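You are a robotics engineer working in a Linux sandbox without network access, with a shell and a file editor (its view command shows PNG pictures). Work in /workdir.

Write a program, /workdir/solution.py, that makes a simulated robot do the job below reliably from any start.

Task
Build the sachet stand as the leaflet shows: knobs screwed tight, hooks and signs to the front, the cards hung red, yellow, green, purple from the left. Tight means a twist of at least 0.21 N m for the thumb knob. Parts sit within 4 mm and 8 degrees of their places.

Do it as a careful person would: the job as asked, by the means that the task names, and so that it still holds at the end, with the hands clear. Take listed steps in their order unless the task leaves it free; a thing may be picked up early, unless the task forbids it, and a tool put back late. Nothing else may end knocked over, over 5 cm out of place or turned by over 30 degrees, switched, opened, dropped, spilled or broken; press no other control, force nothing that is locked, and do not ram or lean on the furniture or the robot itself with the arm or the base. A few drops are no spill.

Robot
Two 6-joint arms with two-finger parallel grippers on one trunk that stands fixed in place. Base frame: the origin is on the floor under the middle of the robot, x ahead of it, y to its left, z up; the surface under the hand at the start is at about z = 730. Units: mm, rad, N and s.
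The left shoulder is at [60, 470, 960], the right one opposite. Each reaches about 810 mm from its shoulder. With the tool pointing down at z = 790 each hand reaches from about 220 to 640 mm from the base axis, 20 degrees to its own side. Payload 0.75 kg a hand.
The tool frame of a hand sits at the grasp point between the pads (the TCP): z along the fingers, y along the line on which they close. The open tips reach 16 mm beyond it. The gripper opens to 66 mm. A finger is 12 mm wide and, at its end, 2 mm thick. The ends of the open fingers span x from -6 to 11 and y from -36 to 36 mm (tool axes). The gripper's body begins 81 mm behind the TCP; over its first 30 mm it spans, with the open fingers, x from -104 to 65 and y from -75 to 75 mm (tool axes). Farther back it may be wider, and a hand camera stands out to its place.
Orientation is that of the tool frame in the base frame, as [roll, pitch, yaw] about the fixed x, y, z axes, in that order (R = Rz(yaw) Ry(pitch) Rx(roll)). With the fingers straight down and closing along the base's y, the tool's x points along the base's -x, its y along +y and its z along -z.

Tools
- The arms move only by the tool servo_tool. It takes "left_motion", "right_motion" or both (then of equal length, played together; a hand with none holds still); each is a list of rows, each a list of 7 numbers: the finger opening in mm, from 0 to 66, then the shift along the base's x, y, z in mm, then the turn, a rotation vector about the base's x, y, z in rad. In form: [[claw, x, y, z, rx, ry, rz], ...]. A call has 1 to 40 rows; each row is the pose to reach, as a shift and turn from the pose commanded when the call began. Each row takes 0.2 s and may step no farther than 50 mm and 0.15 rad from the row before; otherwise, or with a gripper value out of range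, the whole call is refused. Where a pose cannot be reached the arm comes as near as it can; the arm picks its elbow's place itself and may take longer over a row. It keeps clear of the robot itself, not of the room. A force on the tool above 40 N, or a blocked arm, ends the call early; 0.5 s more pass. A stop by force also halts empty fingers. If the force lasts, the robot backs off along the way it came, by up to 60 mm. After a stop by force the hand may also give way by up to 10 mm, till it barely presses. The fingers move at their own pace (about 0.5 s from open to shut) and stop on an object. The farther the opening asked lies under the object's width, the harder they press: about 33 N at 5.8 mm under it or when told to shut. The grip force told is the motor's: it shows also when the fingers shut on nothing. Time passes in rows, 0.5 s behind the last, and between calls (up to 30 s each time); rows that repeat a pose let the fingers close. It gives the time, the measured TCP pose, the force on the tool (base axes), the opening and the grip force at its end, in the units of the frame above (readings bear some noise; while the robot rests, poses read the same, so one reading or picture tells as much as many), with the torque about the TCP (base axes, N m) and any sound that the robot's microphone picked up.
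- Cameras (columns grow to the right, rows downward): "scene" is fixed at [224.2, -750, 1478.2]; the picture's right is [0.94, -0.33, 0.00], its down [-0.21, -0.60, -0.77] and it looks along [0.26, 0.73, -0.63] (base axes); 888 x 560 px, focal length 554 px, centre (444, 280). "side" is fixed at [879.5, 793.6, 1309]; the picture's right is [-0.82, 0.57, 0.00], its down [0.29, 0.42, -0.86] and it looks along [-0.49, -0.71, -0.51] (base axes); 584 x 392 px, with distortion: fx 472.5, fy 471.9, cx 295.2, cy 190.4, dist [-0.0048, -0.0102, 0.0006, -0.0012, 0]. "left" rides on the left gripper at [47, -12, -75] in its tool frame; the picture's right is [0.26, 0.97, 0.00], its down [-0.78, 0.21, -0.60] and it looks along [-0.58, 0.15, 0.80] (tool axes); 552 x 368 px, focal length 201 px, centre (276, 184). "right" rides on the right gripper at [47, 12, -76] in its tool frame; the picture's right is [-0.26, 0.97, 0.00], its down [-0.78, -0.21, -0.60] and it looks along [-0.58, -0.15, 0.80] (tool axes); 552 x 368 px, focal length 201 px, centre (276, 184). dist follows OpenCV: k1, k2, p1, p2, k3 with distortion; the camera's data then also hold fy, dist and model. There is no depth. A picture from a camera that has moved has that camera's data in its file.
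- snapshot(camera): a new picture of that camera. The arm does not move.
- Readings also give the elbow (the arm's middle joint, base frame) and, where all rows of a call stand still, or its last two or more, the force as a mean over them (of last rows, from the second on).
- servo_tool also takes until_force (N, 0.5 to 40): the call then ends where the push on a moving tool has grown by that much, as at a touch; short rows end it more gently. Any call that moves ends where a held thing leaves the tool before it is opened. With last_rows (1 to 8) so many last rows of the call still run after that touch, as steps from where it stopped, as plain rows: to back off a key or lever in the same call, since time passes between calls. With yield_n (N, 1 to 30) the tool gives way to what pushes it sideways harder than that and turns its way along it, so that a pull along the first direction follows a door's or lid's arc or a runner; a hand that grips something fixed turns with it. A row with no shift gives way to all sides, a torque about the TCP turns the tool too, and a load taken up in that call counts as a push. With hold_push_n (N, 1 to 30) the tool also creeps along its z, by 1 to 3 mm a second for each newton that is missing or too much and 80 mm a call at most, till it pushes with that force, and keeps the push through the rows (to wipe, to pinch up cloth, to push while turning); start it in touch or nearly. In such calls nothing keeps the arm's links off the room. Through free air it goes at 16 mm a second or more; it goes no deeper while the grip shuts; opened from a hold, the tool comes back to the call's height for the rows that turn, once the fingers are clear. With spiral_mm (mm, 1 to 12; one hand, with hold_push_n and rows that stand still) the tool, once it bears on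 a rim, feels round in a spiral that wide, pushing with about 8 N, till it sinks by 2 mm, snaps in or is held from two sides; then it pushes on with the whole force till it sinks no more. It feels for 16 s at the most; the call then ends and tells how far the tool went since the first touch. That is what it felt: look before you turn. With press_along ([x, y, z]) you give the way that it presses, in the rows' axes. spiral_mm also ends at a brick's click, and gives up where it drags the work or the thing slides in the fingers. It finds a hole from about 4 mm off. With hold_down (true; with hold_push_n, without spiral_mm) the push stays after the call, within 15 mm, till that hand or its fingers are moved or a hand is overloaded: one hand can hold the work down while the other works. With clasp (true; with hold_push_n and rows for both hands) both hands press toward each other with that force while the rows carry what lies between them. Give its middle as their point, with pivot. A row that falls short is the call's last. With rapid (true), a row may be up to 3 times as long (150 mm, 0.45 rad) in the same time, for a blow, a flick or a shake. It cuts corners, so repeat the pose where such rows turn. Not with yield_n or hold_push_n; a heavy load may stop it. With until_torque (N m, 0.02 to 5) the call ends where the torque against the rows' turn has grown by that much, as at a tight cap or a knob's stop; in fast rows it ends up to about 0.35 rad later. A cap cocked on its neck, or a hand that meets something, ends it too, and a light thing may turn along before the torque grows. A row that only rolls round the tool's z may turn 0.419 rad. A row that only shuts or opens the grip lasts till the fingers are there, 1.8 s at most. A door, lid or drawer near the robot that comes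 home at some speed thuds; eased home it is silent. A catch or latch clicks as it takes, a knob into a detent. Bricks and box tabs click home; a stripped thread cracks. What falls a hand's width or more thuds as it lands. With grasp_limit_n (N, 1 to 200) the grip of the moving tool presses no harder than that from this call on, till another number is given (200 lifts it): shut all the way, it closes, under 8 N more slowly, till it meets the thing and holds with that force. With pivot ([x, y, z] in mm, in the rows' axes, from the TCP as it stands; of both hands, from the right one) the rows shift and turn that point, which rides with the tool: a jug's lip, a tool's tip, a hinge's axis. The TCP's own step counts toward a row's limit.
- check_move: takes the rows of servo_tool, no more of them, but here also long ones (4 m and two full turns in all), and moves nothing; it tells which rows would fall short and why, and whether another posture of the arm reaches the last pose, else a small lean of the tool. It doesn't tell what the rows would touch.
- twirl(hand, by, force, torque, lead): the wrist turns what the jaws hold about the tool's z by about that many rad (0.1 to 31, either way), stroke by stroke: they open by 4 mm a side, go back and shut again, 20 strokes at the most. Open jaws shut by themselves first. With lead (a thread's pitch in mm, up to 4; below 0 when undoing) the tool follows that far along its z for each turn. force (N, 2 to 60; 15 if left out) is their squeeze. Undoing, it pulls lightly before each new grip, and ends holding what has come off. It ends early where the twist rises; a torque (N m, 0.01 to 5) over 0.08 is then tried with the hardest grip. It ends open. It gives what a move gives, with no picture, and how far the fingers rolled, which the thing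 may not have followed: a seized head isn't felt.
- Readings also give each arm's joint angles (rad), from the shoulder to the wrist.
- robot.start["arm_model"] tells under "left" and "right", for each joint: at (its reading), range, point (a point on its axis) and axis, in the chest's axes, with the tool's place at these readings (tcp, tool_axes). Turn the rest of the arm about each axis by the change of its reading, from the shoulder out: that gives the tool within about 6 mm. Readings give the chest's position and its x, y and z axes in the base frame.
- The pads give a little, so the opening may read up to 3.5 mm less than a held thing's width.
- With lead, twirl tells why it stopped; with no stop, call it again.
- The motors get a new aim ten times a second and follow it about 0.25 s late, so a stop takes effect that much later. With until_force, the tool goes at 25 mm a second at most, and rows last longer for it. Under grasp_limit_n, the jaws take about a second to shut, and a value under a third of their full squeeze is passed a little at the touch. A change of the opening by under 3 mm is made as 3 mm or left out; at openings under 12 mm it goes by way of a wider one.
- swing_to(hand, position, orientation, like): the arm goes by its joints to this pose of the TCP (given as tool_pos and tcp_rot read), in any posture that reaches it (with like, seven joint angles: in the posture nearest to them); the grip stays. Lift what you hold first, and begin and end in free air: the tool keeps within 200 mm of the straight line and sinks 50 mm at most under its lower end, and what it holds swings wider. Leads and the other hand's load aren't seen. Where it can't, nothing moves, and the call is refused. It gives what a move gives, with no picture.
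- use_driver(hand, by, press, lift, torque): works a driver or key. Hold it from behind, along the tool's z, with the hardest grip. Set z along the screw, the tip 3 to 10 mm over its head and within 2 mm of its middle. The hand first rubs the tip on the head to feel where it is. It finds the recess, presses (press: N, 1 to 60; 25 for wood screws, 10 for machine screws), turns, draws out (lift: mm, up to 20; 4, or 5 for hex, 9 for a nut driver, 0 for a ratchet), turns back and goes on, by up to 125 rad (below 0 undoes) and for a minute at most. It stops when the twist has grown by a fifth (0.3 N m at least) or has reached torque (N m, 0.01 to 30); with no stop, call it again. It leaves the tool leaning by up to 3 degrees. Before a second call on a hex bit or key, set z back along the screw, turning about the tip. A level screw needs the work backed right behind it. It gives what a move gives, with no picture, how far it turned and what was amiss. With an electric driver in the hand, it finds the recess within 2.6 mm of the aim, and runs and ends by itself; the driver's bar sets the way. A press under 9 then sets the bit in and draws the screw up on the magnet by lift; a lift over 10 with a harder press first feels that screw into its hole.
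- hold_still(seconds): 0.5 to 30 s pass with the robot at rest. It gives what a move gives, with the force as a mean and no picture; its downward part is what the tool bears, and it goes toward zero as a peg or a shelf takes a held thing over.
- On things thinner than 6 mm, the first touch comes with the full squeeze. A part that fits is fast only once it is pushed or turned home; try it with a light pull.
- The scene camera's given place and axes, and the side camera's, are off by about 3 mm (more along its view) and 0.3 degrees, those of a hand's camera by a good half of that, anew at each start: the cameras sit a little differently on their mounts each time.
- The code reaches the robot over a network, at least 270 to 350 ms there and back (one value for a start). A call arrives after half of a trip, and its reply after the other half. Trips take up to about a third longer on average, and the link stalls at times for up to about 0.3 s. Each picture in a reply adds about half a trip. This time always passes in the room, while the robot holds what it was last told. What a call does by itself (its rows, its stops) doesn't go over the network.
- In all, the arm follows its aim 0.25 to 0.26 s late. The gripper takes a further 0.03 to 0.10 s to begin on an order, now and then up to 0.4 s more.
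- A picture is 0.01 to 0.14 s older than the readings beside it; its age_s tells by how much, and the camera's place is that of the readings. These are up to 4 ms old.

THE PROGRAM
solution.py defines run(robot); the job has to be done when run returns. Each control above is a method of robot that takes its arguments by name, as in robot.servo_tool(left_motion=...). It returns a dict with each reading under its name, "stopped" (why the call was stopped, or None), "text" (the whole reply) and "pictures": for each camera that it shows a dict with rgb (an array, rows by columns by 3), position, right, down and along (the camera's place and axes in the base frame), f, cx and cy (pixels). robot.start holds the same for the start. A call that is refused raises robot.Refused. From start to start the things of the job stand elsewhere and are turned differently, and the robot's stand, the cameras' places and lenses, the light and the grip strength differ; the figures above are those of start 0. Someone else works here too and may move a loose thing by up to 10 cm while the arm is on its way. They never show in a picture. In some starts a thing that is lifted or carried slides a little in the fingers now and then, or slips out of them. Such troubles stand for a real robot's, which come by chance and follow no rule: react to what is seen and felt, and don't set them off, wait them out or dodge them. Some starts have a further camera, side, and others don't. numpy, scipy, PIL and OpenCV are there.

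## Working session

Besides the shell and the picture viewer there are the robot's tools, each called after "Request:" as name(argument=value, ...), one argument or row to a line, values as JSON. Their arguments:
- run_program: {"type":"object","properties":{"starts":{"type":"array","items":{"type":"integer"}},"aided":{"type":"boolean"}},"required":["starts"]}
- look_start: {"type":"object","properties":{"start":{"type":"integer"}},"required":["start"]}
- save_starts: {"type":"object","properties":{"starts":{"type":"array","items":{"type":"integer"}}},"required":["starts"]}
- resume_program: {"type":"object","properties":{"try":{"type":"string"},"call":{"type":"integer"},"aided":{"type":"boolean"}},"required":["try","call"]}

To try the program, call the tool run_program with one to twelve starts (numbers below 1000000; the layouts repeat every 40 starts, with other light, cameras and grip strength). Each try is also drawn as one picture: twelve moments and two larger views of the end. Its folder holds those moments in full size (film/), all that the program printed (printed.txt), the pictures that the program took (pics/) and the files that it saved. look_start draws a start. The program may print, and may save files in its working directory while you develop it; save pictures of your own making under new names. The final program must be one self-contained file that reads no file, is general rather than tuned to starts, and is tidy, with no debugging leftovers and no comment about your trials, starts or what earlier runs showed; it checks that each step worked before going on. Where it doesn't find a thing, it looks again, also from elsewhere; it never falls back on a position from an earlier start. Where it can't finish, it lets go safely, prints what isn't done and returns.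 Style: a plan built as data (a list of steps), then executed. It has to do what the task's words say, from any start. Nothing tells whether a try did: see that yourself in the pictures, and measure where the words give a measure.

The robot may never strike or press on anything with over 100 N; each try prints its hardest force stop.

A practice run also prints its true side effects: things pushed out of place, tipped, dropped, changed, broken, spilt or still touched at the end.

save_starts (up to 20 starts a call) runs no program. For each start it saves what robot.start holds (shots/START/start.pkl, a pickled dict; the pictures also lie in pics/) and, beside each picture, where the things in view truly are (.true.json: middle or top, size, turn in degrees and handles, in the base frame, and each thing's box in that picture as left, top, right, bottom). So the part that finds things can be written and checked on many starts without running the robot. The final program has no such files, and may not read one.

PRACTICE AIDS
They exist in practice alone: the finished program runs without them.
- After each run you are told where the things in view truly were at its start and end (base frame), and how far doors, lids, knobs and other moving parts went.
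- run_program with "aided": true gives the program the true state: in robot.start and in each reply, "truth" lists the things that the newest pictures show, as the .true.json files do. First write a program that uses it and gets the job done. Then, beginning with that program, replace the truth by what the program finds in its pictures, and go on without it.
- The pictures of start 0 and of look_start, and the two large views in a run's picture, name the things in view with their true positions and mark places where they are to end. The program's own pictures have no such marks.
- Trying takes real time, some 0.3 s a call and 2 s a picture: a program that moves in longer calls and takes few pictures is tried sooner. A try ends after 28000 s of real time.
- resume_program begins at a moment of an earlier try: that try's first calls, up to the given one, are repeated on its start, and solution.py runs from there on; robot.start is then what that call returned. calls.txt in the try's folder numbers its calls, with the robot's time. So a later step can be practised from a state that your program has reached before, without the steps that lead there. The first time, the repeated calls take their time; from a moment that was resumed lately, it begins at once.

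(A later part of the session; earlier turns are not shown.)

View /workdir/v/b.png

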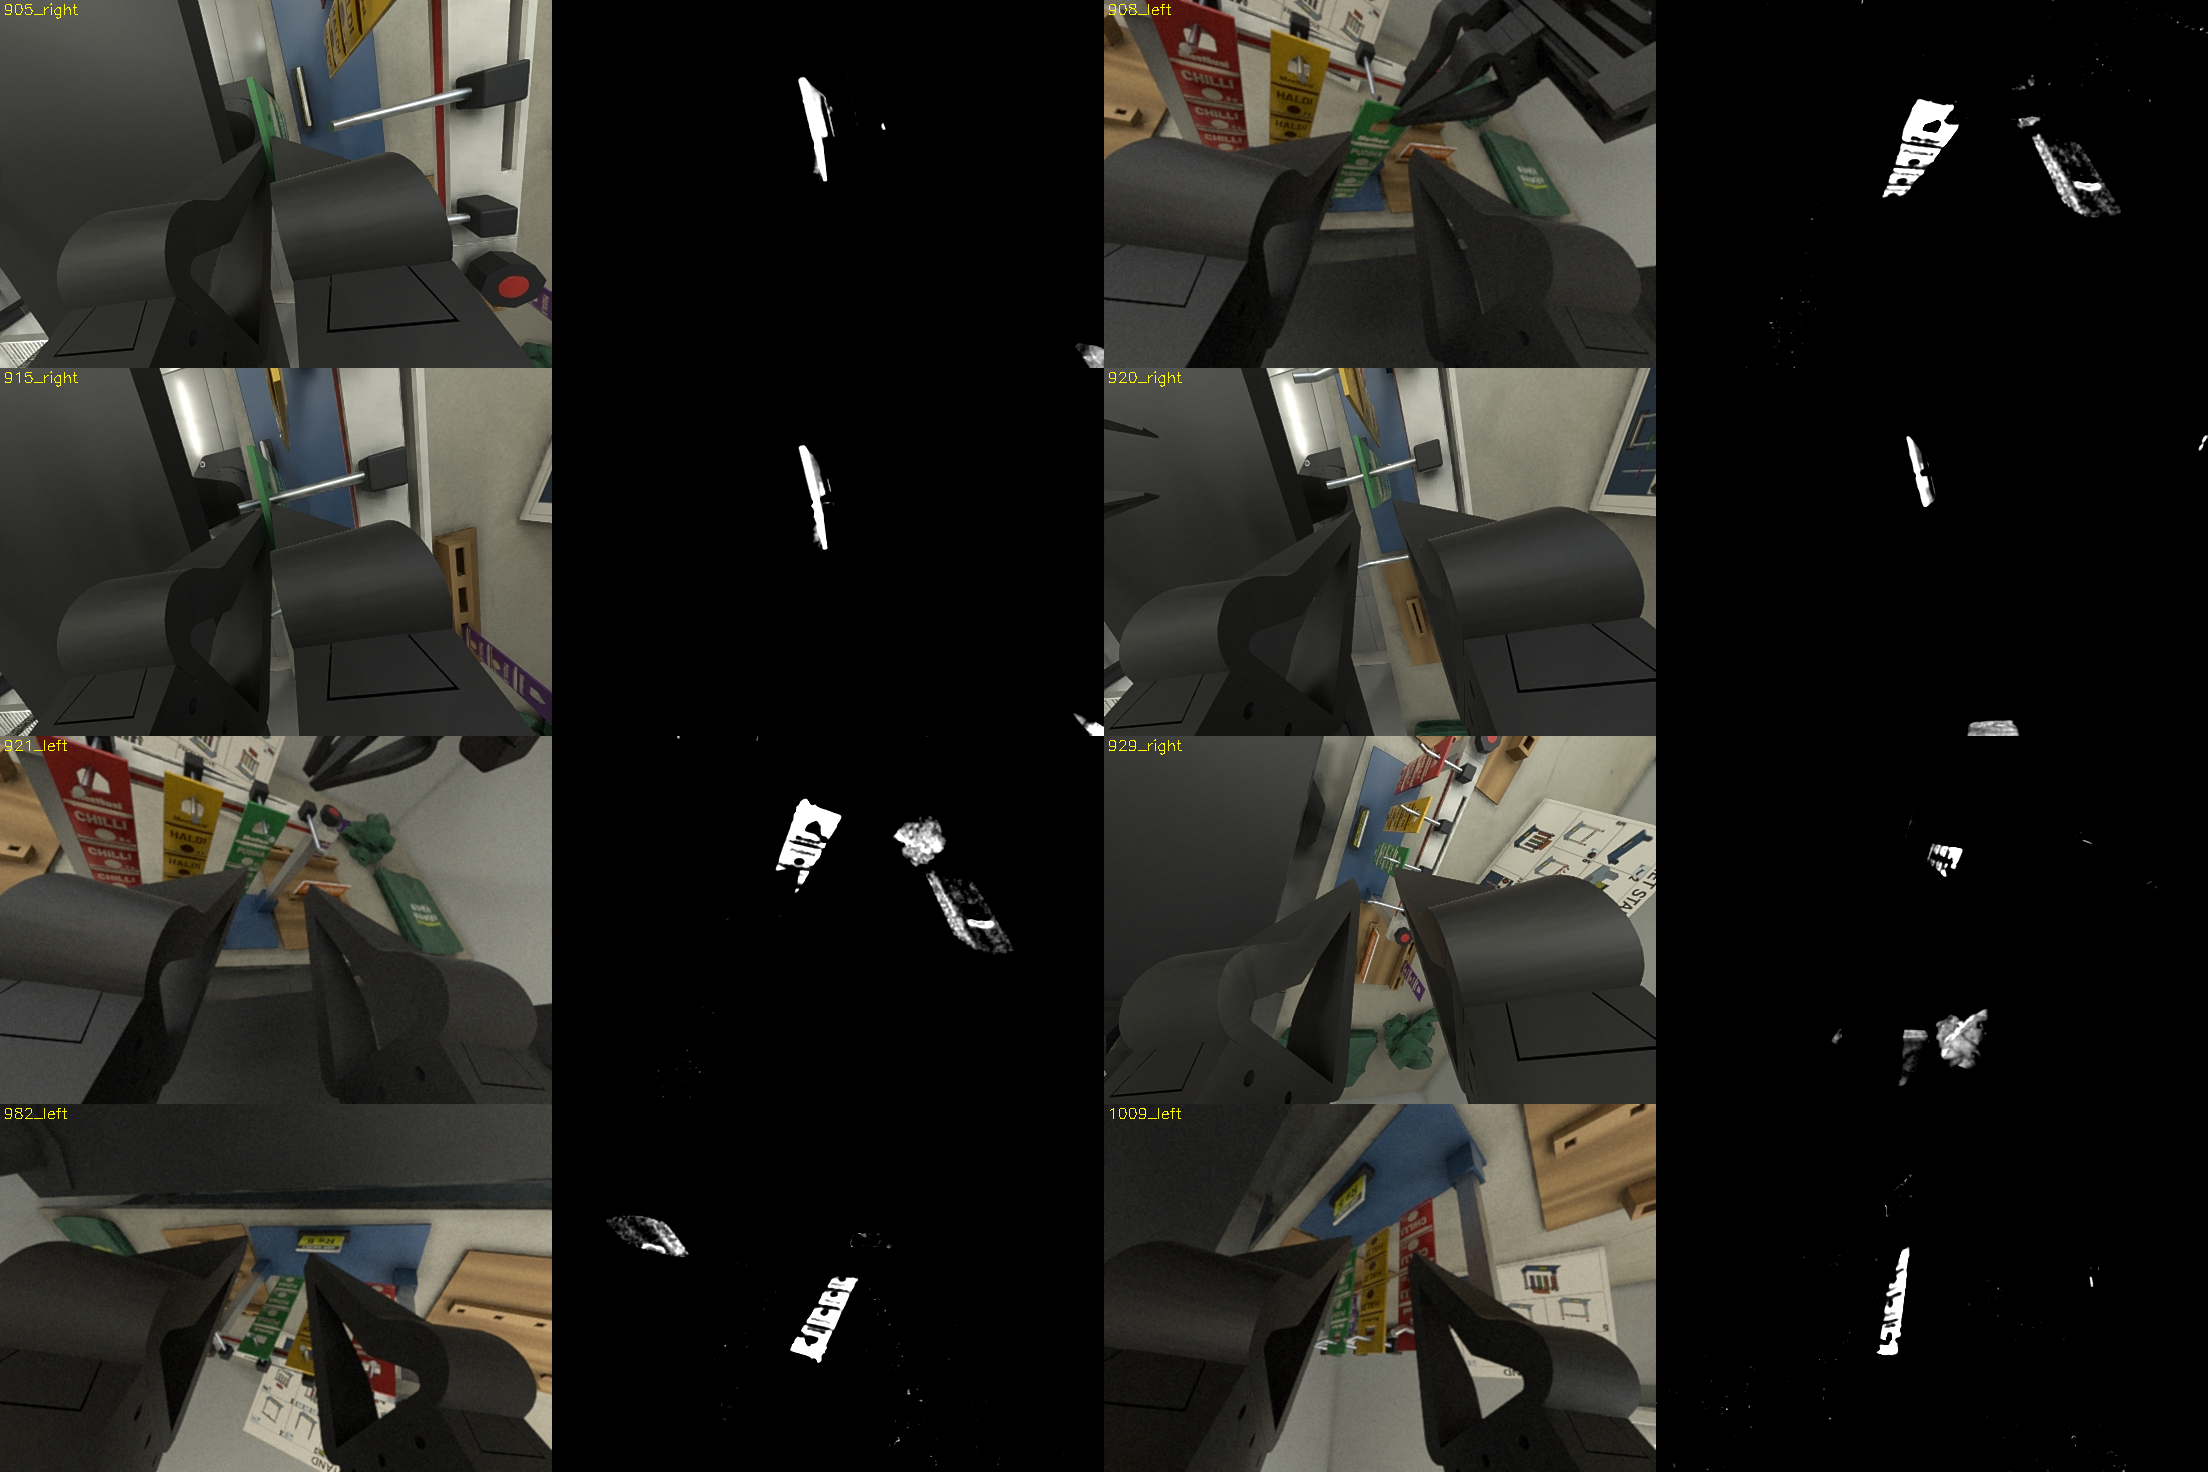

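```bash
cd /workdir; cat src/l_seat.py; python3 dev/pl.py 052_start101 1560 1640 left,right,scene 4 0.9
```

```text
# ---------------------------------------------------------------- putting a held part into its seat

@dataclass
class Seat:
    """Where a part belongs on another, and how it finds its way in. Vectors are in the part's axes.

    The part comes down tilted so that its leading corner enters first, a little inside the hole. It is then rubbed
    toward that corner of the hole and from side to side until it drops in.
    """
    on: str
    place: np.ndarray
    depth: float
    corner: tuple = (0, 0, 0)
    tilt: tuple = (0, 0)
    inset: tuple = (0, 0)
    slide: tuple = (0, 0)
    rub: tuple = (3, 3)
    press: float = 4.0
    force: float = 7.0
    aim: float = 0.8
    dip: float = 1.5
    toll: float = 0.0
    play: tuple = (0.5, 1.5, 0.2, 1.5)
    droop: float = 0.0
    care: tuple = (1, 1, 1)
    skill: str = "insert"

    def frame(self, estimate):
        return estimate.pose(self.on) @ self.place

    def shares(self, other):
        return self.on == other.on and np.allclose(self.place[:3, 3], other.place[:3, 3])

    def approach(self, height, tilted=1.0, inset=1.0):
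        """The part's pose against its seated one, with its leading corner at that height above the rim."""
        toward = np.sign(self.corner[:2])
        R = turn(tilted * rad([-self.tilt[1] * toward[1], self.tilt[0] * toward[0], 0]))
        return pose(np.r_[-inset * toward * self.inset, self.depth + height] + self.corner - R @ self.corner, R)


CREEP = np.r_[0.6, 0.1, 0.6, rad([0.15, 1.2, 0.15])]
SLIDE = np.r_[4, 0.2, 4, rad([0.5, 7, 0.5])]
SINKING = np.r_[1.5, 0.2, 4.5, rad([0.5, 2.5, 0.5])]
PIVOTING = np.r_[2, 0.2, 2, rad([0.5, 9, 0.5])]
WELL_IN = 15.0


class Seating(FootWork):
    misses = 0

    def presume(self, name, seat):
        """Takes a part to rest in its seat, with no more doubt than its play there."""
        T = inv(self.pose(seat.on)) @ seat.frame(self.estimate) @ pose(R=Rx(rad(seat.droop)))
        self.estimate.put(name, seat.on, T, np.zeros(6))
        self.estimate.loosen(name, spread(*seat.play), pose(seat.corner))

    def held_point(self, hand, point):
        arm = self.arms[hand]
        return apply(self.estimate.relative(arm.held, arm.tool), point)

    def offset(self, name, seat, end=1):
        """How far a part's leading corner, or the one at its other end, is from its place, in the part's axes."""
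        corner = np.multiply(seat.corner, [end, 1, 1])
        return apply(inv(seat.frame(self.estimate)) @ self.pose(name), corner) - corner

    def swayed(self, hand, q, point, shift):
        """Readings at which the wrist alone has moved a point of the tool sideways."""
        J = jacobian(hand, q, apply(forward(hand, q), point))[[0, 1, 5], 3:] * [[1], [1], [60]]
        return q + np.r_[0, 0, 0, np.linalg.solve(J.T @ J + 400 * np.eye(3), J.T @ np.r_[shift[:2], 0])]

    def feel_in(self, hand, seat, vigour=1.0, error=(0, 0)):
        """Lands the part on the rim and rubs it about. Where the push takes the arm astray, a second rub makes up for it."""
        arm, frame, point = self.arms[hand], seat.frame(self.estimate), self.held_point(hand, seat.corner)
        toward, start = np.sign(seat.corner[:2]), self.offset(arm.held, seat)[2] - seat.depth
        drop = lambda height: arm.solve(self.tool_for(hand, frame @ seat.approach(height)))
        path = [arm.q + drop(height) - drop(start) for height in np.linspace(start, min(start - 2, -seat.dip), 4)[1:]]
        path, landed, stray, share = path + path[-1:] * 2, path[-1], 0, np.linspace(0, 1, 21)[1:, None]
        spiral = vigour * np.sqrt(share) * np.hstack([np.cos(5 * np.pi * share), np.sin(5 * np.pi * share)]) * seat.rub
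        shifts = np.vstack([toward * seat.slide * share + spiral, [toward * seat.slide] * 2])
        force = np.r_[0, 0, 0, 0.4, np.linspace(0.8, 1.2, len(shifts) + 1)] * seat.press
        for _ in range(2):
            path += [self.swayed(hand, landed, point, frame[:3, :2] @ (shift - stray)) for shift in shifts]
            self.urge(hand, path, np.outer(force[-len(path):], arm.pressing(point, -Z)))
            if self.sunk(hand, seat) > 3:
                return
            place, beyond = self.offset(arm.held, seat)[:2] - error, toward * np.subtract(seat.slide, seat.inset)
            path, stray = [], np.clip(place - np.clip(place, np.minimum(beyond, 0), np.maximum(beyond, 0)), -5, 5)

    def push_home(self, hand, seat, way, force, rock=1.5):
        """Brings the part upright over the middle of its seat, then pushes it down by that much, rocking a little."""
        arm = self.arms[hand]
        now, sunk, count = arm.true_pose(), self.sunk(hand, seat), int(way / 3) + 1
        upright = self.tool_for(hand, seat.frame(self.estimate) @ seat.approach(-sunk, 0, 0))
        path = [arm.solve(between(now, upright, share, PAD)) for share in (0.5, 1, 1)]
        path += [arm.solve(shifted(upright, -Z * way * (i + 1) / count)) for i in range(count)]
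        path += [self.swayed(hand, path[-1], PAD, shift) for shift in ring(0, 0, rock, 5)] + path[-1:]
        forces = np.r_[[0.5 * seat.press] * 3, np.linspace(seat.press, force, count), [force] * 6]
        self.urge(hand, path, np.outer(forces, arm.pressing(PAD, -Z)))

    def pads_on(self, name):
        return self.estimate.relative(self.estimate.frames[name].parent, name) @ pose(PAD)

    def call_witness(self, hand, seat):
        """Takes the idle hand's camera to where it tells most about how the held part stands to its seat."""
        arm, idle, estimate = self.arms[hand], self.arms[OTHER[hand]], self.estimate
        name, picture, point = arm.held, self.snap(hand), apply(self.pose(arm.held), seat.corner)
        seated = arm.boxes(arm.solve(self.tool_for(hand, seat.frame(estimate))), 50)
        obstacles, names = {idle.hand: np.concatenate([self.obstacles(idle.hand), seated])}, {name, *self.near(seat.on, 200)}
        along = lambda way: [o for far in (160, 230, 300) for o in self.outlooks(idle.hand, point, far, way, far / 20)]
        outlooks = [self.easiest(along(way), obstacles) for way in slants((35, 55, 75), 30)]
        before, posture, options = estimate.save(), (idle.q, idle.load), []
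        estimate.loosen(name, SLIDE, self.pads_on(name))
        estimate.P = prior = estimate.forecast(picture, names) + 0.05 * estimate.P
        picture.name = idle.hand
        for outlook in filter(lambda outlook: outlook.hand, outlooks):
            idle.q, estimate.P = idle.solve(outlook.pose), prior
            idle.load = gravity_load(idle.hand, idle.q)
            estimate.P = estimate.forecast(self.masked(picture), names)
            axes, doubt = self.pose(name)[:3, :3] * seat.care, estimate.doubt(name, seat.on, seat.corner)[:3, :3]
            options.append((np.sqrt(np.trace(axes.T @ doubt @ axes)) + 0.012 * outlook.cost, outlook.pose))
        estimate.restore(before)
        (idle.q, idle.load), self.witness = posture, ()
        for _, T in sorted(options, key=cost_of)[:3]:
            with suppress(NoWay):
                self.travel(idle.hand, T)
                self.witness = (idle.hand,)
                return

    def moved_in(self, hand):
        """The move that would put a held part back to where it was in the fingers when they closed."""
        arm = self.arms[hand]
        return inv(self.estimate.relative(arm.held, arm.tool)) @ arm.taken

    def turned_in(self, hand):
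        return norm(rotvec(self.moved_in(hand)[:3, :3])) > rad(18)

    def slides(self, hand, carried, pushed):
        """How a part may have moved in the fingers: any way, not after all, down when carried, up or round when pushed."""
        pads, down, undone = self.pads_on(self.arms[hand].held), -self.arms[hand].true_pose()[2, :3], self.moved_in(hand)
        plumb = pads @ pose(R=Ry(np.arctan2(down[0], down[2])))
        keen = self.misses > 1
        yield Suspicion(SLIDE, pads, margin=0.05 if keen else 0.1)
        if norm(apply(undone, pads[:3, 3]) - pads[:3, 3]) > 6 or self.turned_in(hand):
            yield Suspicion(2 * CREEP, pads, undone, 0.02 if keen else 0.06)
        if carried:
            yield Suspicion(SINKING, plumb, pose(10 * plumb[:3, 2]), 0.02 if keen else 0.06)
        for height in np.arange(pushed, WELL_IN - 2.5, -13):
            yield Suspicion(SLIDE, plumb, pose(-height * plumb[:3, 2]), 0.08)
        if pushed or carried and self.misses:
            yield from (Suspicion(PIVOTING, pads, pads @ pose(R=Ry(rad(angle))) @ inv(pads), 0.14) for angle in (-33, 33))

    def watch(self, hand, marks, cameras=(), carried=False, pushed=0.0):
        """Looks at the surroundings of a held part, then at the part; tells how well the hands' pictures bear it out."""
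        name = self.arms[hand].held
        pictures = [self.snap(camera) for camera in (*self.witness, hand, *cameras) if camera in self.grey]
        marks, close = [n for n in marks if n != name], pictures[:len(self.witness) + 1]
        if marks and (carried or pushed):
            self.suspect(close, self.lineage(marks[0])[0], [Suspicion(NUDGE)])
        fits = [self.look(picture.name, marks, picture) for picture in pictures]
        shares = [fit.share for fit in fits if sum(fit.counts.values()) > 150]
        if shares and max(shares) < 0.45:
            raise Lost(marks[0])
        self.estimate.loosen(name, CREEP, self.pads_on(name))
        self.suspect(close, name, list(self.slides(hand, carried, pushed)))
        for picture in pictures:
            self.look(picture.name, [name], picture)
        return self.borne_out(name, close)

    def hover(self, hand, seat, height, marks, error=(0, 0)):
        """Holds the part just above the rim, as well aimed as the joints allow."""
        arm = self.arms[hand]
        for first in (True, False, False):
            self.watch(hand, marks, ("scene", "side") * (first and not self.witness), first)
            goal = self.tool_for(hand, seat.frame(self.estimate) @ seat.approach(height) @ pose((*error, 0)))
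            if norm(difference(arm.true_pose(), goal)[1]) > rad(22):
                raise Trouble(f"the {arm.held} has turned in the fingers")
            point, within = self.held_point(hand, seat.corner), tolerance(seat.aim, 2.5, 0.9)
            if arm.fewest_joints(goal, point, within)[1] < 1.4:
                return
            self.settle(hand, goal, within, point, 3)

    def sunk(self, hand, seat):
        return seat.depth - self.offset(self.arms[hand].held, seat)[2]

    def lift(self, hand, snug, beyond=12.0):
        """Raises the held part; while it is still snug in a seat, in short pulls, so that it does not wedge."""
        arm = self.arms[hand]
        start, last, rock, up = arm.true_pose(), -9.0, 1.0, self.pose(arm.held)[:3, 2]
        up = up if snug and angle_between(up, Z) < 6 else Z
        for _ in range(int(snug / 12) + 8):
            risen = arm.true_pose()[2, 3] - start[2, 3]
            if risen > snug - 4:
                if risen < snug + beyond - 6:
                    clear = self.line(hand, shifted(start, max(snug + 6, risen + 6) * up), 8)
                    far = arm.solve(within_reach(hand, shifted(start, max(snug + beyond, risen + 12) * up), 600))
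                    self.follow(hand, clear + [far] * bool(joint_room(far) > 0))
                return
            rock, last = (1.0 if risen > last + 3 else min(rock + 1.5, 6)), risen
            path = self.line(hand, shifted(start, (risen + (14 if rock == 1 else 8)) * up), 4)
            path += path[-1:] * 4 * (rock > 1)
            path = [self.swayed(hand, q, PAD, shift) for q, shift in zip(path, ring(0, 0, rock, len(path)))] + path[-1:]
            self.urge(hand, path, arm.pressing(PAD, (0.5 + rock) * Z))
        self.rest(hand)
        raise Stuck(f"the {arm.held} is stuck")

    def headroom(self, hand, seat):
        """How deep the held part can go before the back of the hand meets something; None if that is not well in."""
        arm, obstacles = self.arms[hand], self.obstacles(hand, [OTHER[hand]])
        for depth in np.arange(seat.depth, min(seat.depth, WELL_IN) - 1, -4.5):
            q = arm.solve(self.tool_for(hand, seat.frame(self.estimate) @ seat.approach(-depth, 0, 0)))
            if separation(arm.boxes(q, arm.gap)[2 * len(FINGER):len(SLACK)], obstacles).min() > -2:
                return depth
        return None

    def press_in(self, hand, seat, depth):
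        """Pushes a part that has found its seat that far in; tells whether it got there."""
        slow = 0
        while slow < (3 if self.sunk(hand, seat) > 5 else 1) and self.sunk(hand, seat) > 0.5:
            before = self.sunk(hand, seat)
            way = np.clip(depth - before, 1, 4 if slow else 5 if before < 4 else 8 if before < 20 else 14)
            self.push_home(hand, seat, way, seat.force, 1.5 + 1.5 * slow)
            if self.sunk(hand, seat) > depth - 2.5:
                return True
            slow = slow + 1 if self.sunk(hand, seat) < before + 2.5 else 0
        return False

    def press_and_watch(self, hand, seat, depth, marks):
        """Presses a part in and sees where it has got to, for it may slide back in the fingers instead."""
        if not self.press_in(hand, seat, depth) and self.sunk(hand, seat) < WELL_IN:
            return False
        self.rest(hand)
        return self.watch(hand, marks, pushed=self.sunk(hand, seat)) > -0.5 * (1 + self.misses)

    def is_home(self, name, seat):
        """Tells whether a part stands upright in its seat, at the bottom or so well in that its weight does the rest."""
        offset, tilt = self.offset(name, seat), angle_between(self.pose(name)[:3, 2], seat.frame(self.estimate)[:3, 2])
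        highest, spare = max(offset[2], self.offset(name, seat, -1)[2] - 1), max(seat.depth - WELL_IN, 0)
        return -5 - spare / 5 < highest < max(min(4, 0.6 * seat.depth), spare) and norm(offset[:2]) < 6 and tilt < 10

    def drive_home(self, hand, seat, depth, marks):
        """A deep seat is entered in two goes, unless the part has dropped into it by itself."""
        if self.sunk(hand, seat) < 8 and seat.depth > WELL_IN:
            if not self.press_and_watch(hand, seat, WELL_IN, marks) or self.sunk(hand, seat) < 8:
                return False
        return self.press_and_watch(hand, seat, depth, marks) and self.is_home(self.arms[hand].held, seat)

    def miss(self, hand, seat):
        """A part that has missed its seat was not where it was taken to be, or the seat was not."""
        name = self.arms[hand].held
        self.misses += 1
        self.estimate.loosen(name, 2 * CREEP, self.pads_on(name))
        self.estimate.loosen(self.lineage(seat.on)[0], 0.5 * NUDGE)

    def insert(self, hand, seat):
        """Puts the held part into its seat, or lifts it out and tries again, aiming ever wider round the seat."""
        self.travel(hand, self.tool_for(hand, seat.frame(self.estimate) @ seat.approach(20)))
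        self.call_witness(hand, seat)
        name, marks = self.arms[hand].held, self.near(seat.on, 200)
        for _ in range(6):
            error = np.clip(self.misses - 1, 0, 8) ** 0.5 * np.array([np.cos(2.4 * self.misses), np.sin(2.4 * self.misses)])
            self.hover(hand, seat, 5, marks, error)
            depth = self.headroom(hand, seat)
            if depth is None:
                raise Trouble(f"the hand has no room to put the {name} in")
            self.feel_in(hand, seat, 1 + 0.4 * min(self.misses, 3), error)
            if self.drive_home(hand, seat, depth, marks):
                return
            self.lift(hand, self.sunk(hand, seat))
            self.miss(hand, seat)
        raise Trouble(f"the {name} does not go in")

    def set_down(self, hand, seat):
        """Lowers the held part onto a flat place until it bears on it."""
        arm = self.arms[hand]
        self.travel(hand, self.tool_for(hand, seat.frame(self.estimate) @ seat.approach(20)))
        self.watch(hand, self.near(arm.held), ("scene", "side"), True)
        self.urge(hand, self.line(hand, self.tool_for(hand, seat.frame(self.estimate) @ seat.approach(-2)), 4))
        self.rest(hand)

    def sits(self, name, seat):
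        """Its depth tells whether a part sits in its seat; pictures are less sure of its place across."""
        offsets = np.abs([self.offset(name, seat, end) for end in (1, -1)])
        return bool(np.all(offsets < [7, 7, 3.5] + 2 * spread(*seat.play)[:3]))

    def let_go(self, hand, seat):
        """Leaves the held part in its seat, and sees that it sits there."""
        self.fingers(hand, min(self.arms[hand].gap + 17, 66))
        name = self.release(hand, seat.on)
        self.presume(name, seat)
        self.back_off(hand, name)
        pictures = [self.snap(camera) for camera in (hand, *self.witness)]
        for picture in pictures:
            self.look(picture.name, self.near(name, 200)[1:], picture)
        self.verify(pictures, name, [name], spread(4, 5))
        self.witness, self.misses = (), 0
        if not self.sits(name, seat):
            raise Trouble(f"the {name} does not sit in its place")
        self.presume(name, seat)
        for picture in pictures:
            self.look(picture.name, [name], picture)
14 pictures
```

View /workdir/v/a.png

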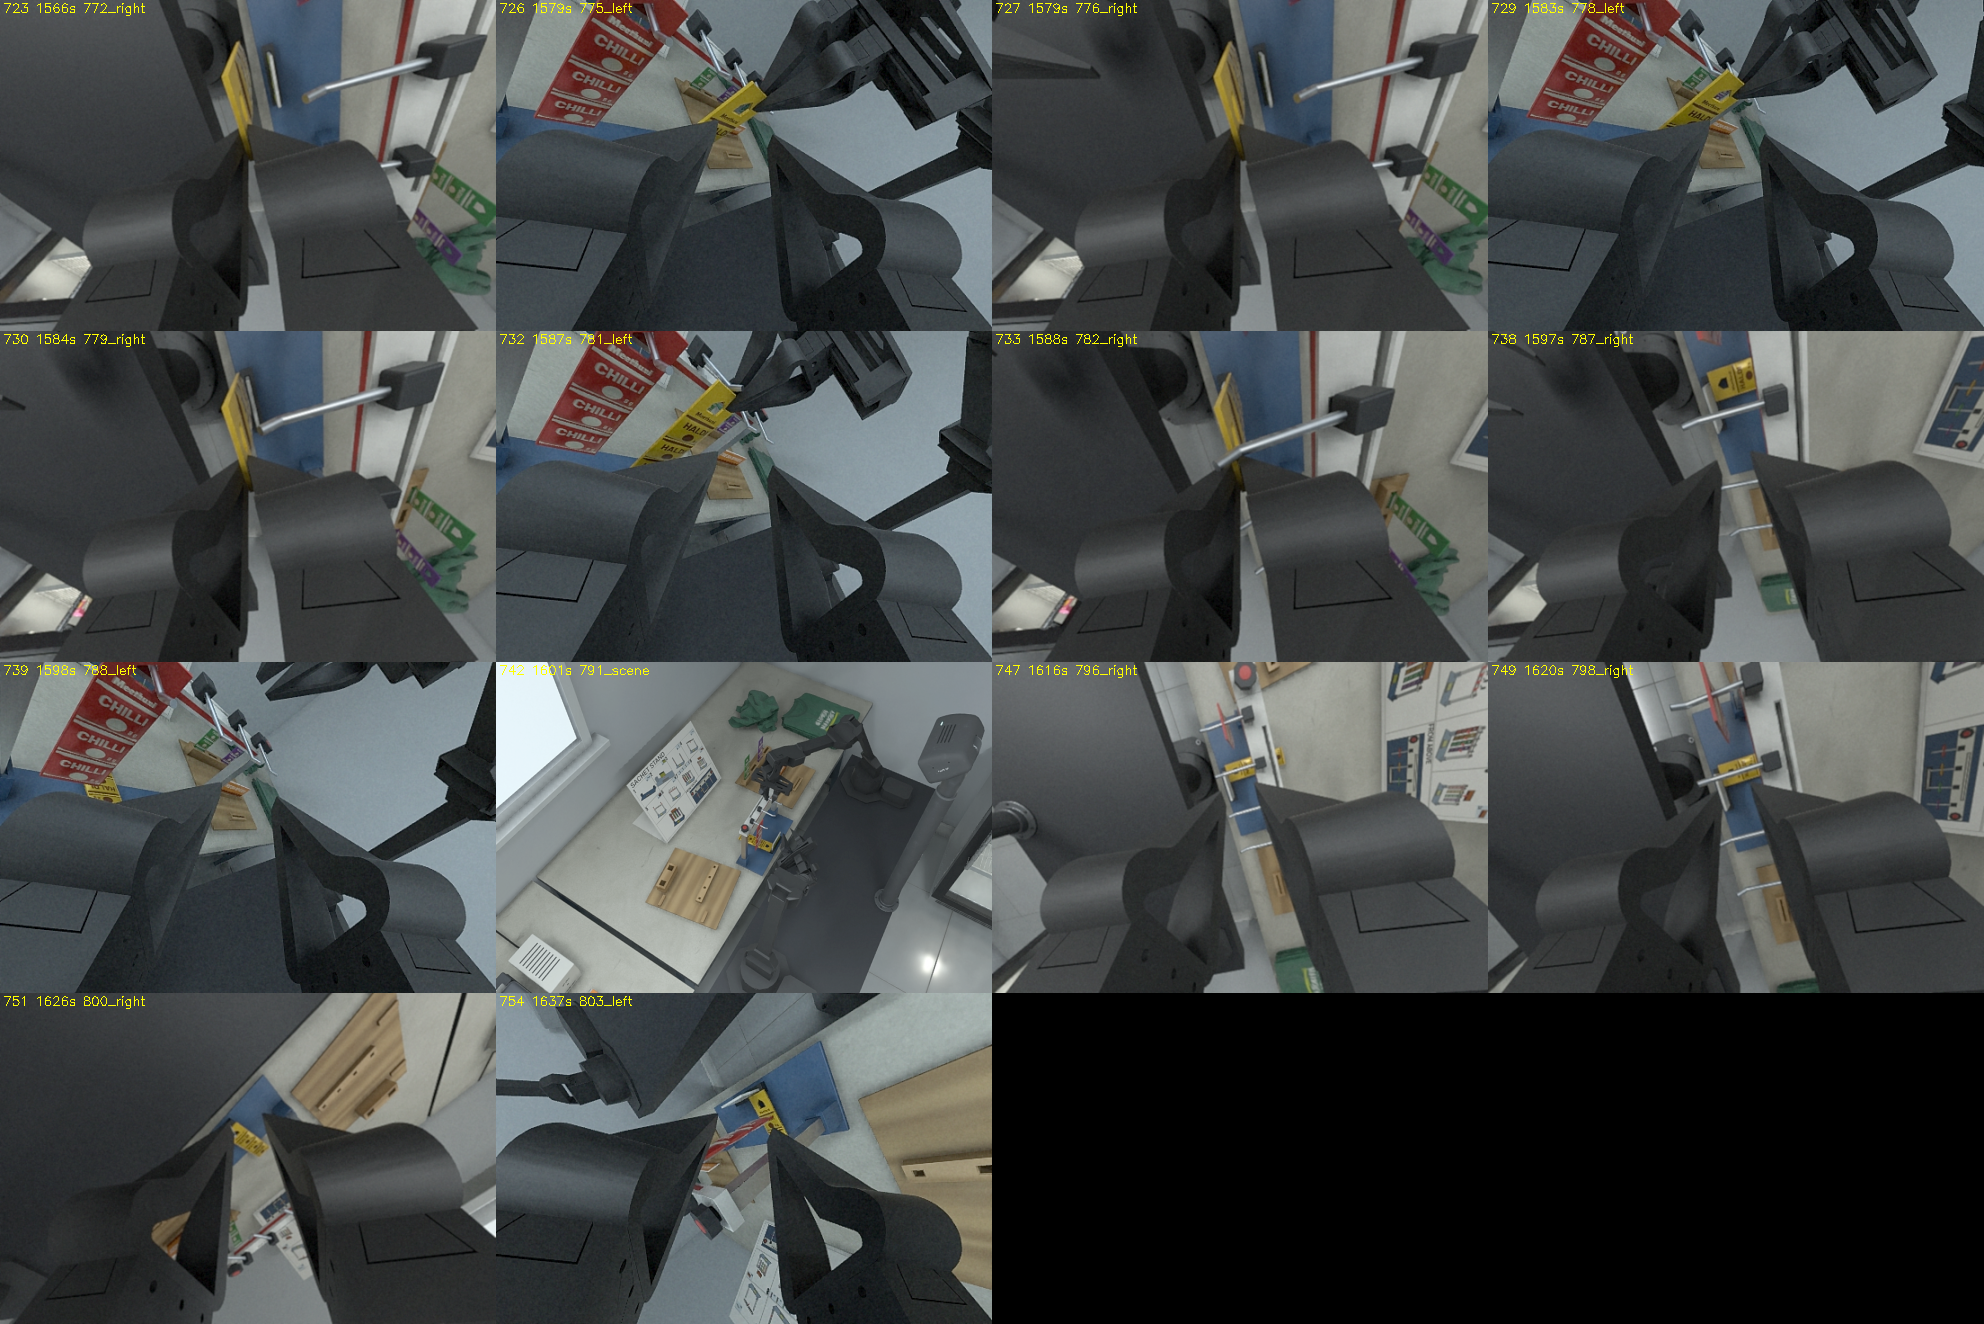

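```bash
cd /workdir; cat src/f_estimate.py; sed -n 40,110p src/h_cell.py; sed -n 306,345p src/h_cell.py
```

```text
# ---------------------------------------------------------------- the estimate of where everything is

def spread(shift, tilt, lift=None, spin=None):
    """Standard deviations of a pose (mm and degrees): along and about x and y, then along and about z."""
    lift, spin = shift if lift is None else lift, tilt if spin is None else spin
    return np.array([shift, shift, lift, rad(tilt), rad(tilt), rad(spin)])


@dataclass
class Frame:
    parent: str
    columns: slice
    base: np.ndarray
    shape: Shape = None
    shown: bool = True


@dataclass
class Sighting:
    """The edge samples of one thing that a picture can show."""
    name: str
    points: np.ndarray
    tangents: np.ndarray
    sides: np.ndarray
    outline: np.ndarray
    materials: np.ndarray
    weights: np.ndarray
    edges: np.ndarray

    def only(self, index):
        return Sighting(self.name, *(column[index] for column in list(vars(self).values())[1:]))


def facing(picture, name, shape, T):
    """A shape's edge samples, three pixels apart, that stand out when it has this pose in the camera's frame."""
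    S = shape.samples
    points, tangents = apply(T, S[:, :3]), S[:, 3:6] @ T[:3, :3].T
    bulge = unit(np.cross(tangents, points)) * S[:, 13:14]
    points = points + bulge
    pixels = picture.project(points)
    along = picture.project(points + tangents) - pixels
    normals = unit(along[:, ::-1] * [1, -1])
    widths = [((picture.project(points + 0.02 * (S[:, k:k + 3] @ T[:3, :3].T - 2 * bulge)) - pixels) * normals).sum(1) * 50
              for k in (6, 9)]
    narrow, wide = np.sort(np.abs(widths), 0)
    outline = (widths[0] * widths[1] > 0) | (narrow < 0.3)
    keep = np.diff(np.floor(np.cumsum(np.minimum(norm(along, axis=1) / 3, 1))), prepend=0) > 0
    return Sighting(name, apply(inv(T), points), S[:, 3:6], np.sign(widths[0] + widths[1]), outline, S[:, 12].astype(int),
                    S[:, 14], S[:, 15].astype(int)).only(keep & np.where(outline, wide > 1.0, narrow > 3.0))


def edge_numbers(sightings):
    return np.unique(np.concatenate([1000 * i + s.edges for i, s in enumerate(sightings)]), return_inverse=True)[1]


def edge_bias(picture, depth):
    """The variance in pixels of the error that all samples of one edge share."""
    return 0.3 ** 2 + (0.22 * picture.f / depth) ** 2


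@dataclass
class Fit:
    """What a picture says: the correction, what remains unsure, and the share of each thing's edges that was found."""
    step: np.ndarray = None
    shrink: np.ndarray = None
    surprise: float = 0.0
    support: dict = field(default_factory=dict)
    counts: dict = field(default_factory=dict)

    @property
    def share(self):
        return sum(self.support[n] * c for n, c in self.counts.items()) / max(1, sum(self.counts.values()))

    @property
    def merit(self):
        return self.share - 0.002 * self.surprise ** 2


class Estimate:
    """A tree of frames with one joint covariance, corrected by fitting the things' edges to pictures."""

    def __init__(self):
        self.frames, self.arms = {}, {}
        self.P = np.zeros((0, 0))
        self.random = np.random.default_rng(0)

    def grow(self, sigma):
        n = len(self.P)
        self.P = np.pad(self.P, (0, len(sigma)))
        self.P[n:, n:] = np.diag(np.square(sigma))
        return slice(n, n + len(sigma))

    def put(self, name, parent, base, sigma, shape=None):
        """Sets a frame down afresh, forgetting what was known about it."""
        if name not in self.frames:
            self.frames[name] = Frame(parent, self.grow(sigma), base.copy(), shape)
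            return
        frame = self.frames[name]
        frame.parent, frame.base, frame.shape, frame.shown = parent, base.copy(), shape or frame.shape, True
        self.P[frame.columns] = self.P[:, frame.columns] = 0
        self.loosen(name, sigma)

    def loosen(self, name, sigma, about=np.eye(4)):
        """Adds doubt about a frame, given in the axes of another pose in that frame."""
        c, A = self.frames[name].columns, adjoint(about)
        self.P[c, c] += A @ np.diag(np.square(sigma)) @ A.T

    def pose(self, name, step=None):
        if name is None:
            return np.eye(4)
        if name in self.arms:
            return self.arms[name].true_pose(step)
        frame = self.frames[name]
        T = self.pose(frame.parent, step) @ frame.base
        return T if step is None else T @ pose(step[frame.columns][:3], turn(step[frame.columns][3:]))

    def relative(self, name, to):
        return inv(self.pose(to)) @ self.pose(name)

    def twists(self, name):
        """How each unknown moves a frame, as twists in the base frame."""
        S = np.zeros((6, len(self.P)))
        while name is not None:
            if name in self.arms:
                S[:, self.arms[name].columns] = self.arms[name].twists()
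                break
            S[:, self.frames[name].columns] = adjoint(self.pose(name))
            name = self.frames[name].parent
        return S

    def doubt(self, name, to, at=(0, 0, 0)):
        """The covariance of a frame's point and turn against another frame, in base axes."""
        A = adjoint(pose(-apply(self.pose(name), at))) @ (self.twists(name) - self.twists(to))
        return A @ self.P @ A.T

    def attach(self, name, parent):
        """From now on the frame rides on another parent."""
        frame = self.frames[name]
        A = np.eye(len(self.P))
        A[frame.columns] = adjoint(inv(self.pose(name))) @ (self.twists(name) - self.twists(parent))
        frame.base, frame.parent = self.relative(name, parent), parent
        self.P = A @ self.P @ A.T

    def ride(self, name, camera):
        """A thing that was just found in a picture shares that camera's doubt, but for its height and its tilt."""
        c, A = self.frames[name].columns, np.eye(len(self.P))
        T, eye, S = self.pose(name), self.pose(camera)[:3, 3], self.twists(camera)
        move, ray = S[:3] + np.cross(S[3:].T, T[:3, 3]).T, T[:3, 3] - eye
        level = np.vstack([move - np.outer(ray / ray[2], move[2]), np.outer(Z, S[5])])
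        A[c] += adjoint(pose(R=T[:3, :3].T)) @ level
        self.P = A @ self.P @ A.T

    def save(self):
        errors = [arm.errors.copy() for arm in self.arms.values()]
        return self.P.copy(), {n: replace(f) for n, f in self.frames.items()}, errors

    def restore(self, saved):
        self.P, self.frames = saved[0].copy(), {n: replace(f) for n, f in saved[1].items()}
        for arm, errors in zip(self.arms.values(), saved[2]):
            arm.errors = errors.copy()

    def accept(self, fit):
        for frame in self.frames.values():
            frame.base = frame.base @ pose(fit.step[frame.columns][:3], turn(fit.step[frame.columns][3:]))
        for arm in self.arms.values():
            arm.errors += fit.step[arm.columns]
        self.P = self.P - fit.shrink
        self.P = (self.P + self.P.T) / 2

    def observe(self, A, misfit, sigma):
        """Takes in a direct measurement: A times the unknowns equals the misfit."""
        gain = self.P @ A.T @ np.linalg.inv(A @ self.P @ A.T + np.diag(np.square(sigma)))
        self.accept(Fit(gain @ misfit, gain @ A @ self.P))

    def visible(self, picture, name, points, step=None, skin=0.25):
        """Which of a thing's points lie in the picture, hidden neither by an arm nor by a thing; and their pixels."""
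        eye = self.pose(picture.name, step)
        points = apply(inv(eye) @ self.pose(name, step), points)
        pixels = picture.project(points)
        index = np.flatnonzero((points[:, 2] > 12) & np.all((pixels > 4) & (pixels < picture.size - 5), 1))
        cells = np.round(pixels[index]).astype(int)
        index = index[picture.blocked[cells[:, 1], cells[:, 0]] == 0]
        index = index[~hidden(eye[:3, 3], apply(eye, points[index]), BEAM.solids)]
        for other, frame in self.frames.items():
            if frame.shape and frame.shown and frame.shape.solids and len(index):
                back = inv(self.pose(other, step)) @ eye
                index = index[~hidden(back[:3, 3], apply(back, points[index]), frame.shape.solids, skin)]
        return index, pixels[index]

    def sighting(self, picture, name, step=None):
        s = facing(picture, name, self.frames[name].shape, inv(self.pose(picture.name, step)) @ self.pose(name, step))
        return s.only(self.visible(picture, name, s.points, step)[0])

    def likeness(self, picture, name, step=None):
        """For each of a thing's spots that the picture shows, how much it has the colour that it should."""
        spots = self.frames[name].shape.turned_to((inv(self.pose(name, step)) @ self.pose(picture.name, step))[:3, 3])
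        index, pixels = self.visible(picture, name, spots[:, :3], step, 2.1)
        materials = [MATERIALS[int(m)] for m in spots[index, 6]]
        return np.array([sample(picture.material(m), pixel[None])[0] for m, pixel in zip(materials, pixels)])

    def project(self, picture, sightings, step, moves):
        """Pixels, inward normals, depths and the pixels' derivatives for all samples."""
        eye, out = inv(self.pose(picture.name, step)), []
        for s in sightings:
            T = eye @ self.pose(s.name, step)
            p = apply(T, s.points)
            pixels = picture.project(p)
            normals = unit((picture.project(p + s.tangents @ T[:3, :3].T) - pixels)[:, ::-1] * [1, -1]) * s.sides[:, None]
            move = moves[s.name]
            dp = move[:3] + np.cross(move[3:].T, p[:, None, :]).transpose(0, 2, 1)
            depth = np.maximum(p[:, 2], 5)[:, None, None]
            slopes = picture.f / depth * (dp[:, :2] - p[:, :2, None] / depth * dp[:, 2:])
            out.append((pixels, normals, depth.ravel(), slopes))
        return [np.concatenate(column) for column in zip(*out)]

    def fit(self, picture, names, effort=1.0):
        """Searches the picture, as widely as the doubt asks, for the things' edges. Changes nothing."""
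        sightings = [s for s in (self.sighting(picture, n) for n in names) if len(s.points)]
        if sum(len(s.points) for s in sightings) < 8:
            return Fit(np.zeros(len(self.P)), 0 * self.P, 0.0, dict.fromkeys(names, 0.0), dict.fromkeys(names, 0))
        own, back = self.twists(picture.name), adjoint(inv(self.pose(picture.name)))
        A = {n: back @ (self.twists(n) - own) for n in names}
        stack = np.vstack([a * np.repeat([1, 100], 3)[:, None] for a in A.values()])
        values, vectors = np.linalg.eigh(stack @ self.P @ stack.T)
        gain = self.P @ stack.T @ (vectors[:, values > 1e-4] / np.sqrt(values[values > 1e-4]))
        moves = {n: a @ gain for n, a in A.items()}
        guesses = self.search(picture, sightings, gain, moves, effort)
        fits = [self.refine(picture, names, gain, moves, z) for z in guesses]
        return max(fits, key=lambda fit: fit.merit)

    def forecast(self, picture, names):
        """The covariance that a picture would leave if it showed the things' edges where they are expected."""
        sightings, back = [self.sighting(picture, n) for n in names], adjoint(inv(self.pose(picture.name)))
        moves = {n: back @ (self.twists(n) - self.twists(picture.name)) for n in names}
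        _, normals, depth, J = self.project(picture, sightings, None, moves)
        J, edge = np.einsum("ni,nik->nk", normals, J), edge_numbers(sightings)
        trust = np.concatenate([s.weights * np.where(s.outline, 1, 0.3) for s in sightings])
        w = trust / (1 + edge_bias(picture, depth) * np.bincount(edge, minlength=1)[edge])
        return np.linalg.solve(np.eye(len(self.P)) + self.P @ (J.T * w) @ J, self.P)

    def search(self, picture, sightings, gain, moves, effort):
        """A coarse search by distance to like edges; gives the best few distinct guesses."""
        size = gain.shape[1]
        pixels, normals, _, J = self.project(picture, sightings, None, moves)
        materials = np.concatenate([s.materials for s in sightings])
        weights = np.concatenate([s.weights * np.where(s.outline, 1, 0.4) for s in sightings])
        some = self.random.permutation(len(pixels))[:260]
        pixels, normals, J, materials, weights = (a[some] for a in (pixels, normals, J, materials, weights))
        across = np.einsum("ni,nik->nk", normals, J)
        values, axes = np.linalg.eigh(across.T @ across / len(some))
        reach = np.sqrt(np.maximum(values, 0))
        if size == 0 or reach.max() < 0.8:
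            return [np.zeros(size)]
        axes, reach = axes[:, reach > 0.25], reach[reach > 0.25]
        bins = np.round(np.arctan2(normals[:, 1], normals[:, 0]) * DIRECTIONS / (2 * np.pi)).astype(int) % DIRECTIONS
        keys, layer = np.unique(np.c_[materials, bins], axis=0, return_inverse=True)
        layers = np.stack([picture.edge_distance(MATERIALS[m], b) for m, b in keys])
        layers = np.where(picture.blocked > 0, 254, np.minimum(layers, 250))
        layers = np.pad(layers, ((0, 0), (1, 1), (1, 1)), constant_values=254)
        (width, height), layer = picture.size + 2, layer.ravel()
        slopes = (J @ axes).astype(np.float32)

        def score(zs, scale):
            if len(zs) > 1500:
                return np.concatenate([score(half, scale) for half in np.array_split(zs, 2)])
            z = zs.astype(np.float32)
            u = np.clip(pixels[:, 0] + 1.5 + z @ slopes[:, 0].T, 0, width - 1).astype(np.int32)
            v = np.clip(pixels[:, 1] + 1.5 + z @ slopes[:, 1].T, 0, height - 1).astype(np.int32)
            table = np.exp(-0.5 * (np.arange(256) / 4 / scale) ** 2).astype(np.float32)
            table[254] = 0.25
            nearness = table[layers.ravel()[(layer * height + v) * width + u]]
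            return nearness @ weights / weights.sum() - 0.004 * (zs ** 2).sum(1)

        def leaders(zs, scores, apart, most):
            chosen, order = [], np.argsort(-scores)[:400]
            while len(order) and len(chosen) < most:
                chosen.append(order[0])
                order = order[norm((zs[order] - zs[order[0]]) * reach, axis=1) > apart]
            return zs[chosen], scores[chosen]

        scale = float(np.clip(norm(reach) / 3.5, 1.5, 9))
        count = int(effort * np.clip(150 * np.prod(np.maximum(1.6 * reach / scale, 1)), 300, 5000))
        zs = np.vstack([np.zeros(len(reach)), 1.35 * self.random.standard_normal((count, len(reach)))])
        zs, scores = leaders(zs, score(zs, scale), scale, 24)
        while True:
            for shrink in (0.9, 0.5):
                jumps = self.random.standard_normal((len(zs), 36, len(reach))) * np.minimum(shrink * scale / reach, 0.7)
                jumps[:, 0] = 0
                tries = zs[:, None] + jumps
                scores = score(tries.reshape(-1, len(reach)), scale).reshape(len(zs), -1)
                zs, scores = tries[np.arange(len(zs)), scores.argmax(1)], scores.max(1)
            if scale <= 1.5:
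                break
            zs, scores = leaders(zs, scores, 0.7 * scale, max(8, len(zs) * 2 // 3))
            scale = max(1.5, scale * 0.62)
        zs, scores = leaders(zs, scores, 2.0, 3)
        return [axes @ z for z, s in zip(zs, scores) if s > scores[0] - 0.08]

    @staticmethod
    def match(picture, pixels, normals, materials, scale):
        """For each sample, the offset along its normal to the likeliest edge, and how clear that edge is."""
        span = int(2 * min(2.5 * scale, 8)) + 3
        offsets = np.arange(-span - 2, span + 3) / 2
        line = pixels[:, None] + offsets[:, None] * normals[:, None]
        sideways = (normals[:, ::-1] * [1, -1])[:, None]
        tones = sum(sample(picture.tone, line + k * sideways) for k in (-2.2, -0.75, 0.75, 2.2)) / 4
        strength = norm(tones[:, 3:-1] - tones[:, 1:-3], axis=2) + norm(tones[:, 4:] - tones[:, :-4], axis=2) / 2
        offsets, line = offsets[2:-2], line[:, 2:-2]
        likeness = np.ones_like(strength)
        for m in set(materials) - {0}:
            rows = materials == m
            near = picture.material(MATERIALS[m])
            likeness[rows] = np.maximum(*(sample(near, line[rows] + k * normals[rows, None]) for k in (1.5, 3.0)))
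        before, peak, after = strength[:, :-2], strength[:, 1:-1], strength[:, 2:]
        clear = ramp(peak, 0.008 + 0.55 * picture.noise, 0.03 + 1.6 * picture.noise) * (0.3 + 0.7 * likeness[:, 1:-1])
        clear *= (peak >= before) & (peak > after)
        merit = clear * np.sqrt(peak) * np.exp(-0.5 * (offsets[1:-1] / (1.3 * scale)) ** 2)
        best = np.arange(len(pixels)), merit.argmax(1)
        curve = np.minimum(before[best] - 2 * peak[best] + after[best], -1e-9)
        return offsets[1:-1][best[1]] + np.clip(0.25 * (before[best] - after[best]) / curve, -0.25, 0.25), clear[best]

    def refine(self, picture, names, gain, moves, z):
        """Gauss-Newton on the edges found near the guess."""
        size = len(z)
        sightings = [self.sighting(picture, n, gain @ z) for n in names]
        counts = {s.name: len(s.points) for s in sightings}
        if sum(counts.values()) < 8:
            return Fit(0 * gain @ z, 0 * self.P, 0.0, dict.fromkeys(names, 0.0), counts)
        materials, trust = (np.concatenate([getattr(s, k) for s in sightings]) for k in ("materials", "weights"))
        owner = np.repeat(np.arange(len(names)), list(counts.values()))
        edge = edge_numbers(sightings)
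        for scale in (2.5, 1.8, 1.3, 1.0, 0.9):
            pixels, normals, depth, J = self.project(picture, sightings, gain @ z, moves)
            offsets, clear = self.match(picture, pixels, normals, materials, scale)
            J = np.einsum("ni,nik->nk", normals, J)
            bias = edge_bias(picture, depth)
            width = np.sqrt((0.8 * scale) ** 2 + bias)
            change = np.zeros(size)
            for _ in range(3):
                rest = offsets - J @ change
                good = clear / (1 + (rest / width) ** 2) ** 2
                w = trust * good / (0.5 ** 2 + 0.5 * bias * np.bincount(edge, good)[edge])
                H = np.eye(size) + (J * w[:, None]).T @ J
                change = np.linalg.solve(H, J.T @ (w * offsets) - z)
            z = z + change
        found = (np.abs(offsets - J @ change) < 1.2 * width) * np.minimum(1.5 * clear, 1)
        support = {n: float(found[owner == i] @ trust[owner == i] / max(trust[owner == i].sum(), 1e-9))
                   for i, n in enumerate(names)}
        return Fit(gain @ z, gain @ (np.eye(size) - np.linalg.inv(H)) @ gain.T, float(norm(z)), support, counts)
    R = turn(share * difference(A, B)[1]) @ A[:3, :3]
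    return pose((1 - share) * apply(A, point) + share * apply(B, point) - R @ np.asarray(point, float), R)


class Cell:
    """The robot, and the estimate of it and of the things around it."""

    def __init__(self, robot):
        self.robot, self.estimate = robot, Estimate()
        self.arms = {hand: Arm(hand, self.estimate, robot.start) for hand in HANDS}
        self.grey, self.fixed, self.views, self.unsurveyed = {}, np.zeros((0, 5, 3)), [], set(TRAYS)
        self.random, self.overviews = np.random.default_rng(1), sorted(set(robot.start["pictures"]) - set(HANDS))
        for camera, data in robot.start["pictures"].items():
            self.grey[camera] = grey_level(data["rgb"])
            if camera in HANDS:
                self.calibrate(self.arms[camera], data)
            else:
                self.estimate.put(camera, None, camera_pose(data), MOUNTING)

    def calibrate(self, arm, data):
        """Finds where a hand's camera sits from the outline of that hand's fingers."""
        self.estimate.put(arm.hand, arm.tool, inv(arm.command) @ camera_pose(data), spread(1.6, 0.2, 2.3))
        self.estimate.put("fingers", arm.tool, np.eye(4), spread(0.15, 0.05), fingers_shape(arm.gap))
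        fit = self.estimate.fit(Picture(arm.hand, data, self.grey[arm.hand]), ["fingers"])
        if fit.share > 0.6:
            self.estimate.accept(fit)
        self.estimate.frames["fingers"].shape = None

    def pose(self, name):
        return self.estimate.pose(name)

    def things(self):
        return [name for name, frame in self.estimate.frames.items() if frame.shape and frame.shown]

    # ------------------------------------------------------------ commands

    def call(self, control, **arguments):
        reply = getattr(self.robot, control)(**arguments)
        for arm in self.arms.values():
            arm.read(reply)
        for hand, arm in self.arms.items():
            if arm.held and arm.opening == 0 and arm.gap < 0.4 * arm.grasp:
                self.lose_step(hand)
                raise Lost(self.release(hand, None), "slipped out of the fingers")
        return reply

    def release(self, hand, parent):
        arm = self.arms[hand]
        name, arm.held = arm.held, None
        self.estimate.attach(name, parent)
        return name

    def send(self, hand, commands, **options):
        """Plays joint commands, one a row; steps that are too long for a row are divided. Tells why it stopped early."""
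        arm, poses = self.arms[hand], []
        for q in commands:
            last, T = poses[-1] if poses else arm.command, forward(hand, q)
            shift, swing = difference(last, T)
            count = int(max(norm(shift) / 48, norm(swing) / 0.145)) + 1
            poses += [between(last, T, (i + 1) / count) for i in range(count)]
        for first in range(0, len(poses), 40):
            part = poses[first:first + 40]
            rows = [np.r_[(arm.opening, *difference(arm.command, T))].tolist() for T in part]
            reply = self.call("servo_tool", **{hand + "_motion": rows}, **options)
            arm.command = part[-1]
            if reply["stopped"] or "out of reach" in reply["text"]:
                self.lose_step(hand)
                return reply["stopped"] or "it fell short"
        return None

    def lose_step(self, hand):
        return picture

    def look(self, camera, names, picture=None, least=0.45):
        """Fits the named things to a picture; those that it bears out correct the estimate. Gives the fit."""
        picture = picture or self.snap(camera)
        first = self.estimate.fit(picture, names)
        if first.merit < 0.6:
            first = max(first, self.estimate.fit(picture, names, 4), key=lambda fit: fit.merit)
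        fit = first
        for _ in range(2):
            good = [n for n in fit.counts if fit.counts[n] >= 5 and fit.support[n] >= least]
            if len(good) == sum(count >= 5 for count in fit.counts.values()) or not good:
                break
            fit = self.estimate.fit(picture, good)
        if good and fit.merit > 0.51:
            self.estimate.accept(fit)
        return Fit(fit.step, fit.shrink, fit.surprise, {**first.support, **fit.support}, {**first.counts, **fit.counts})
```

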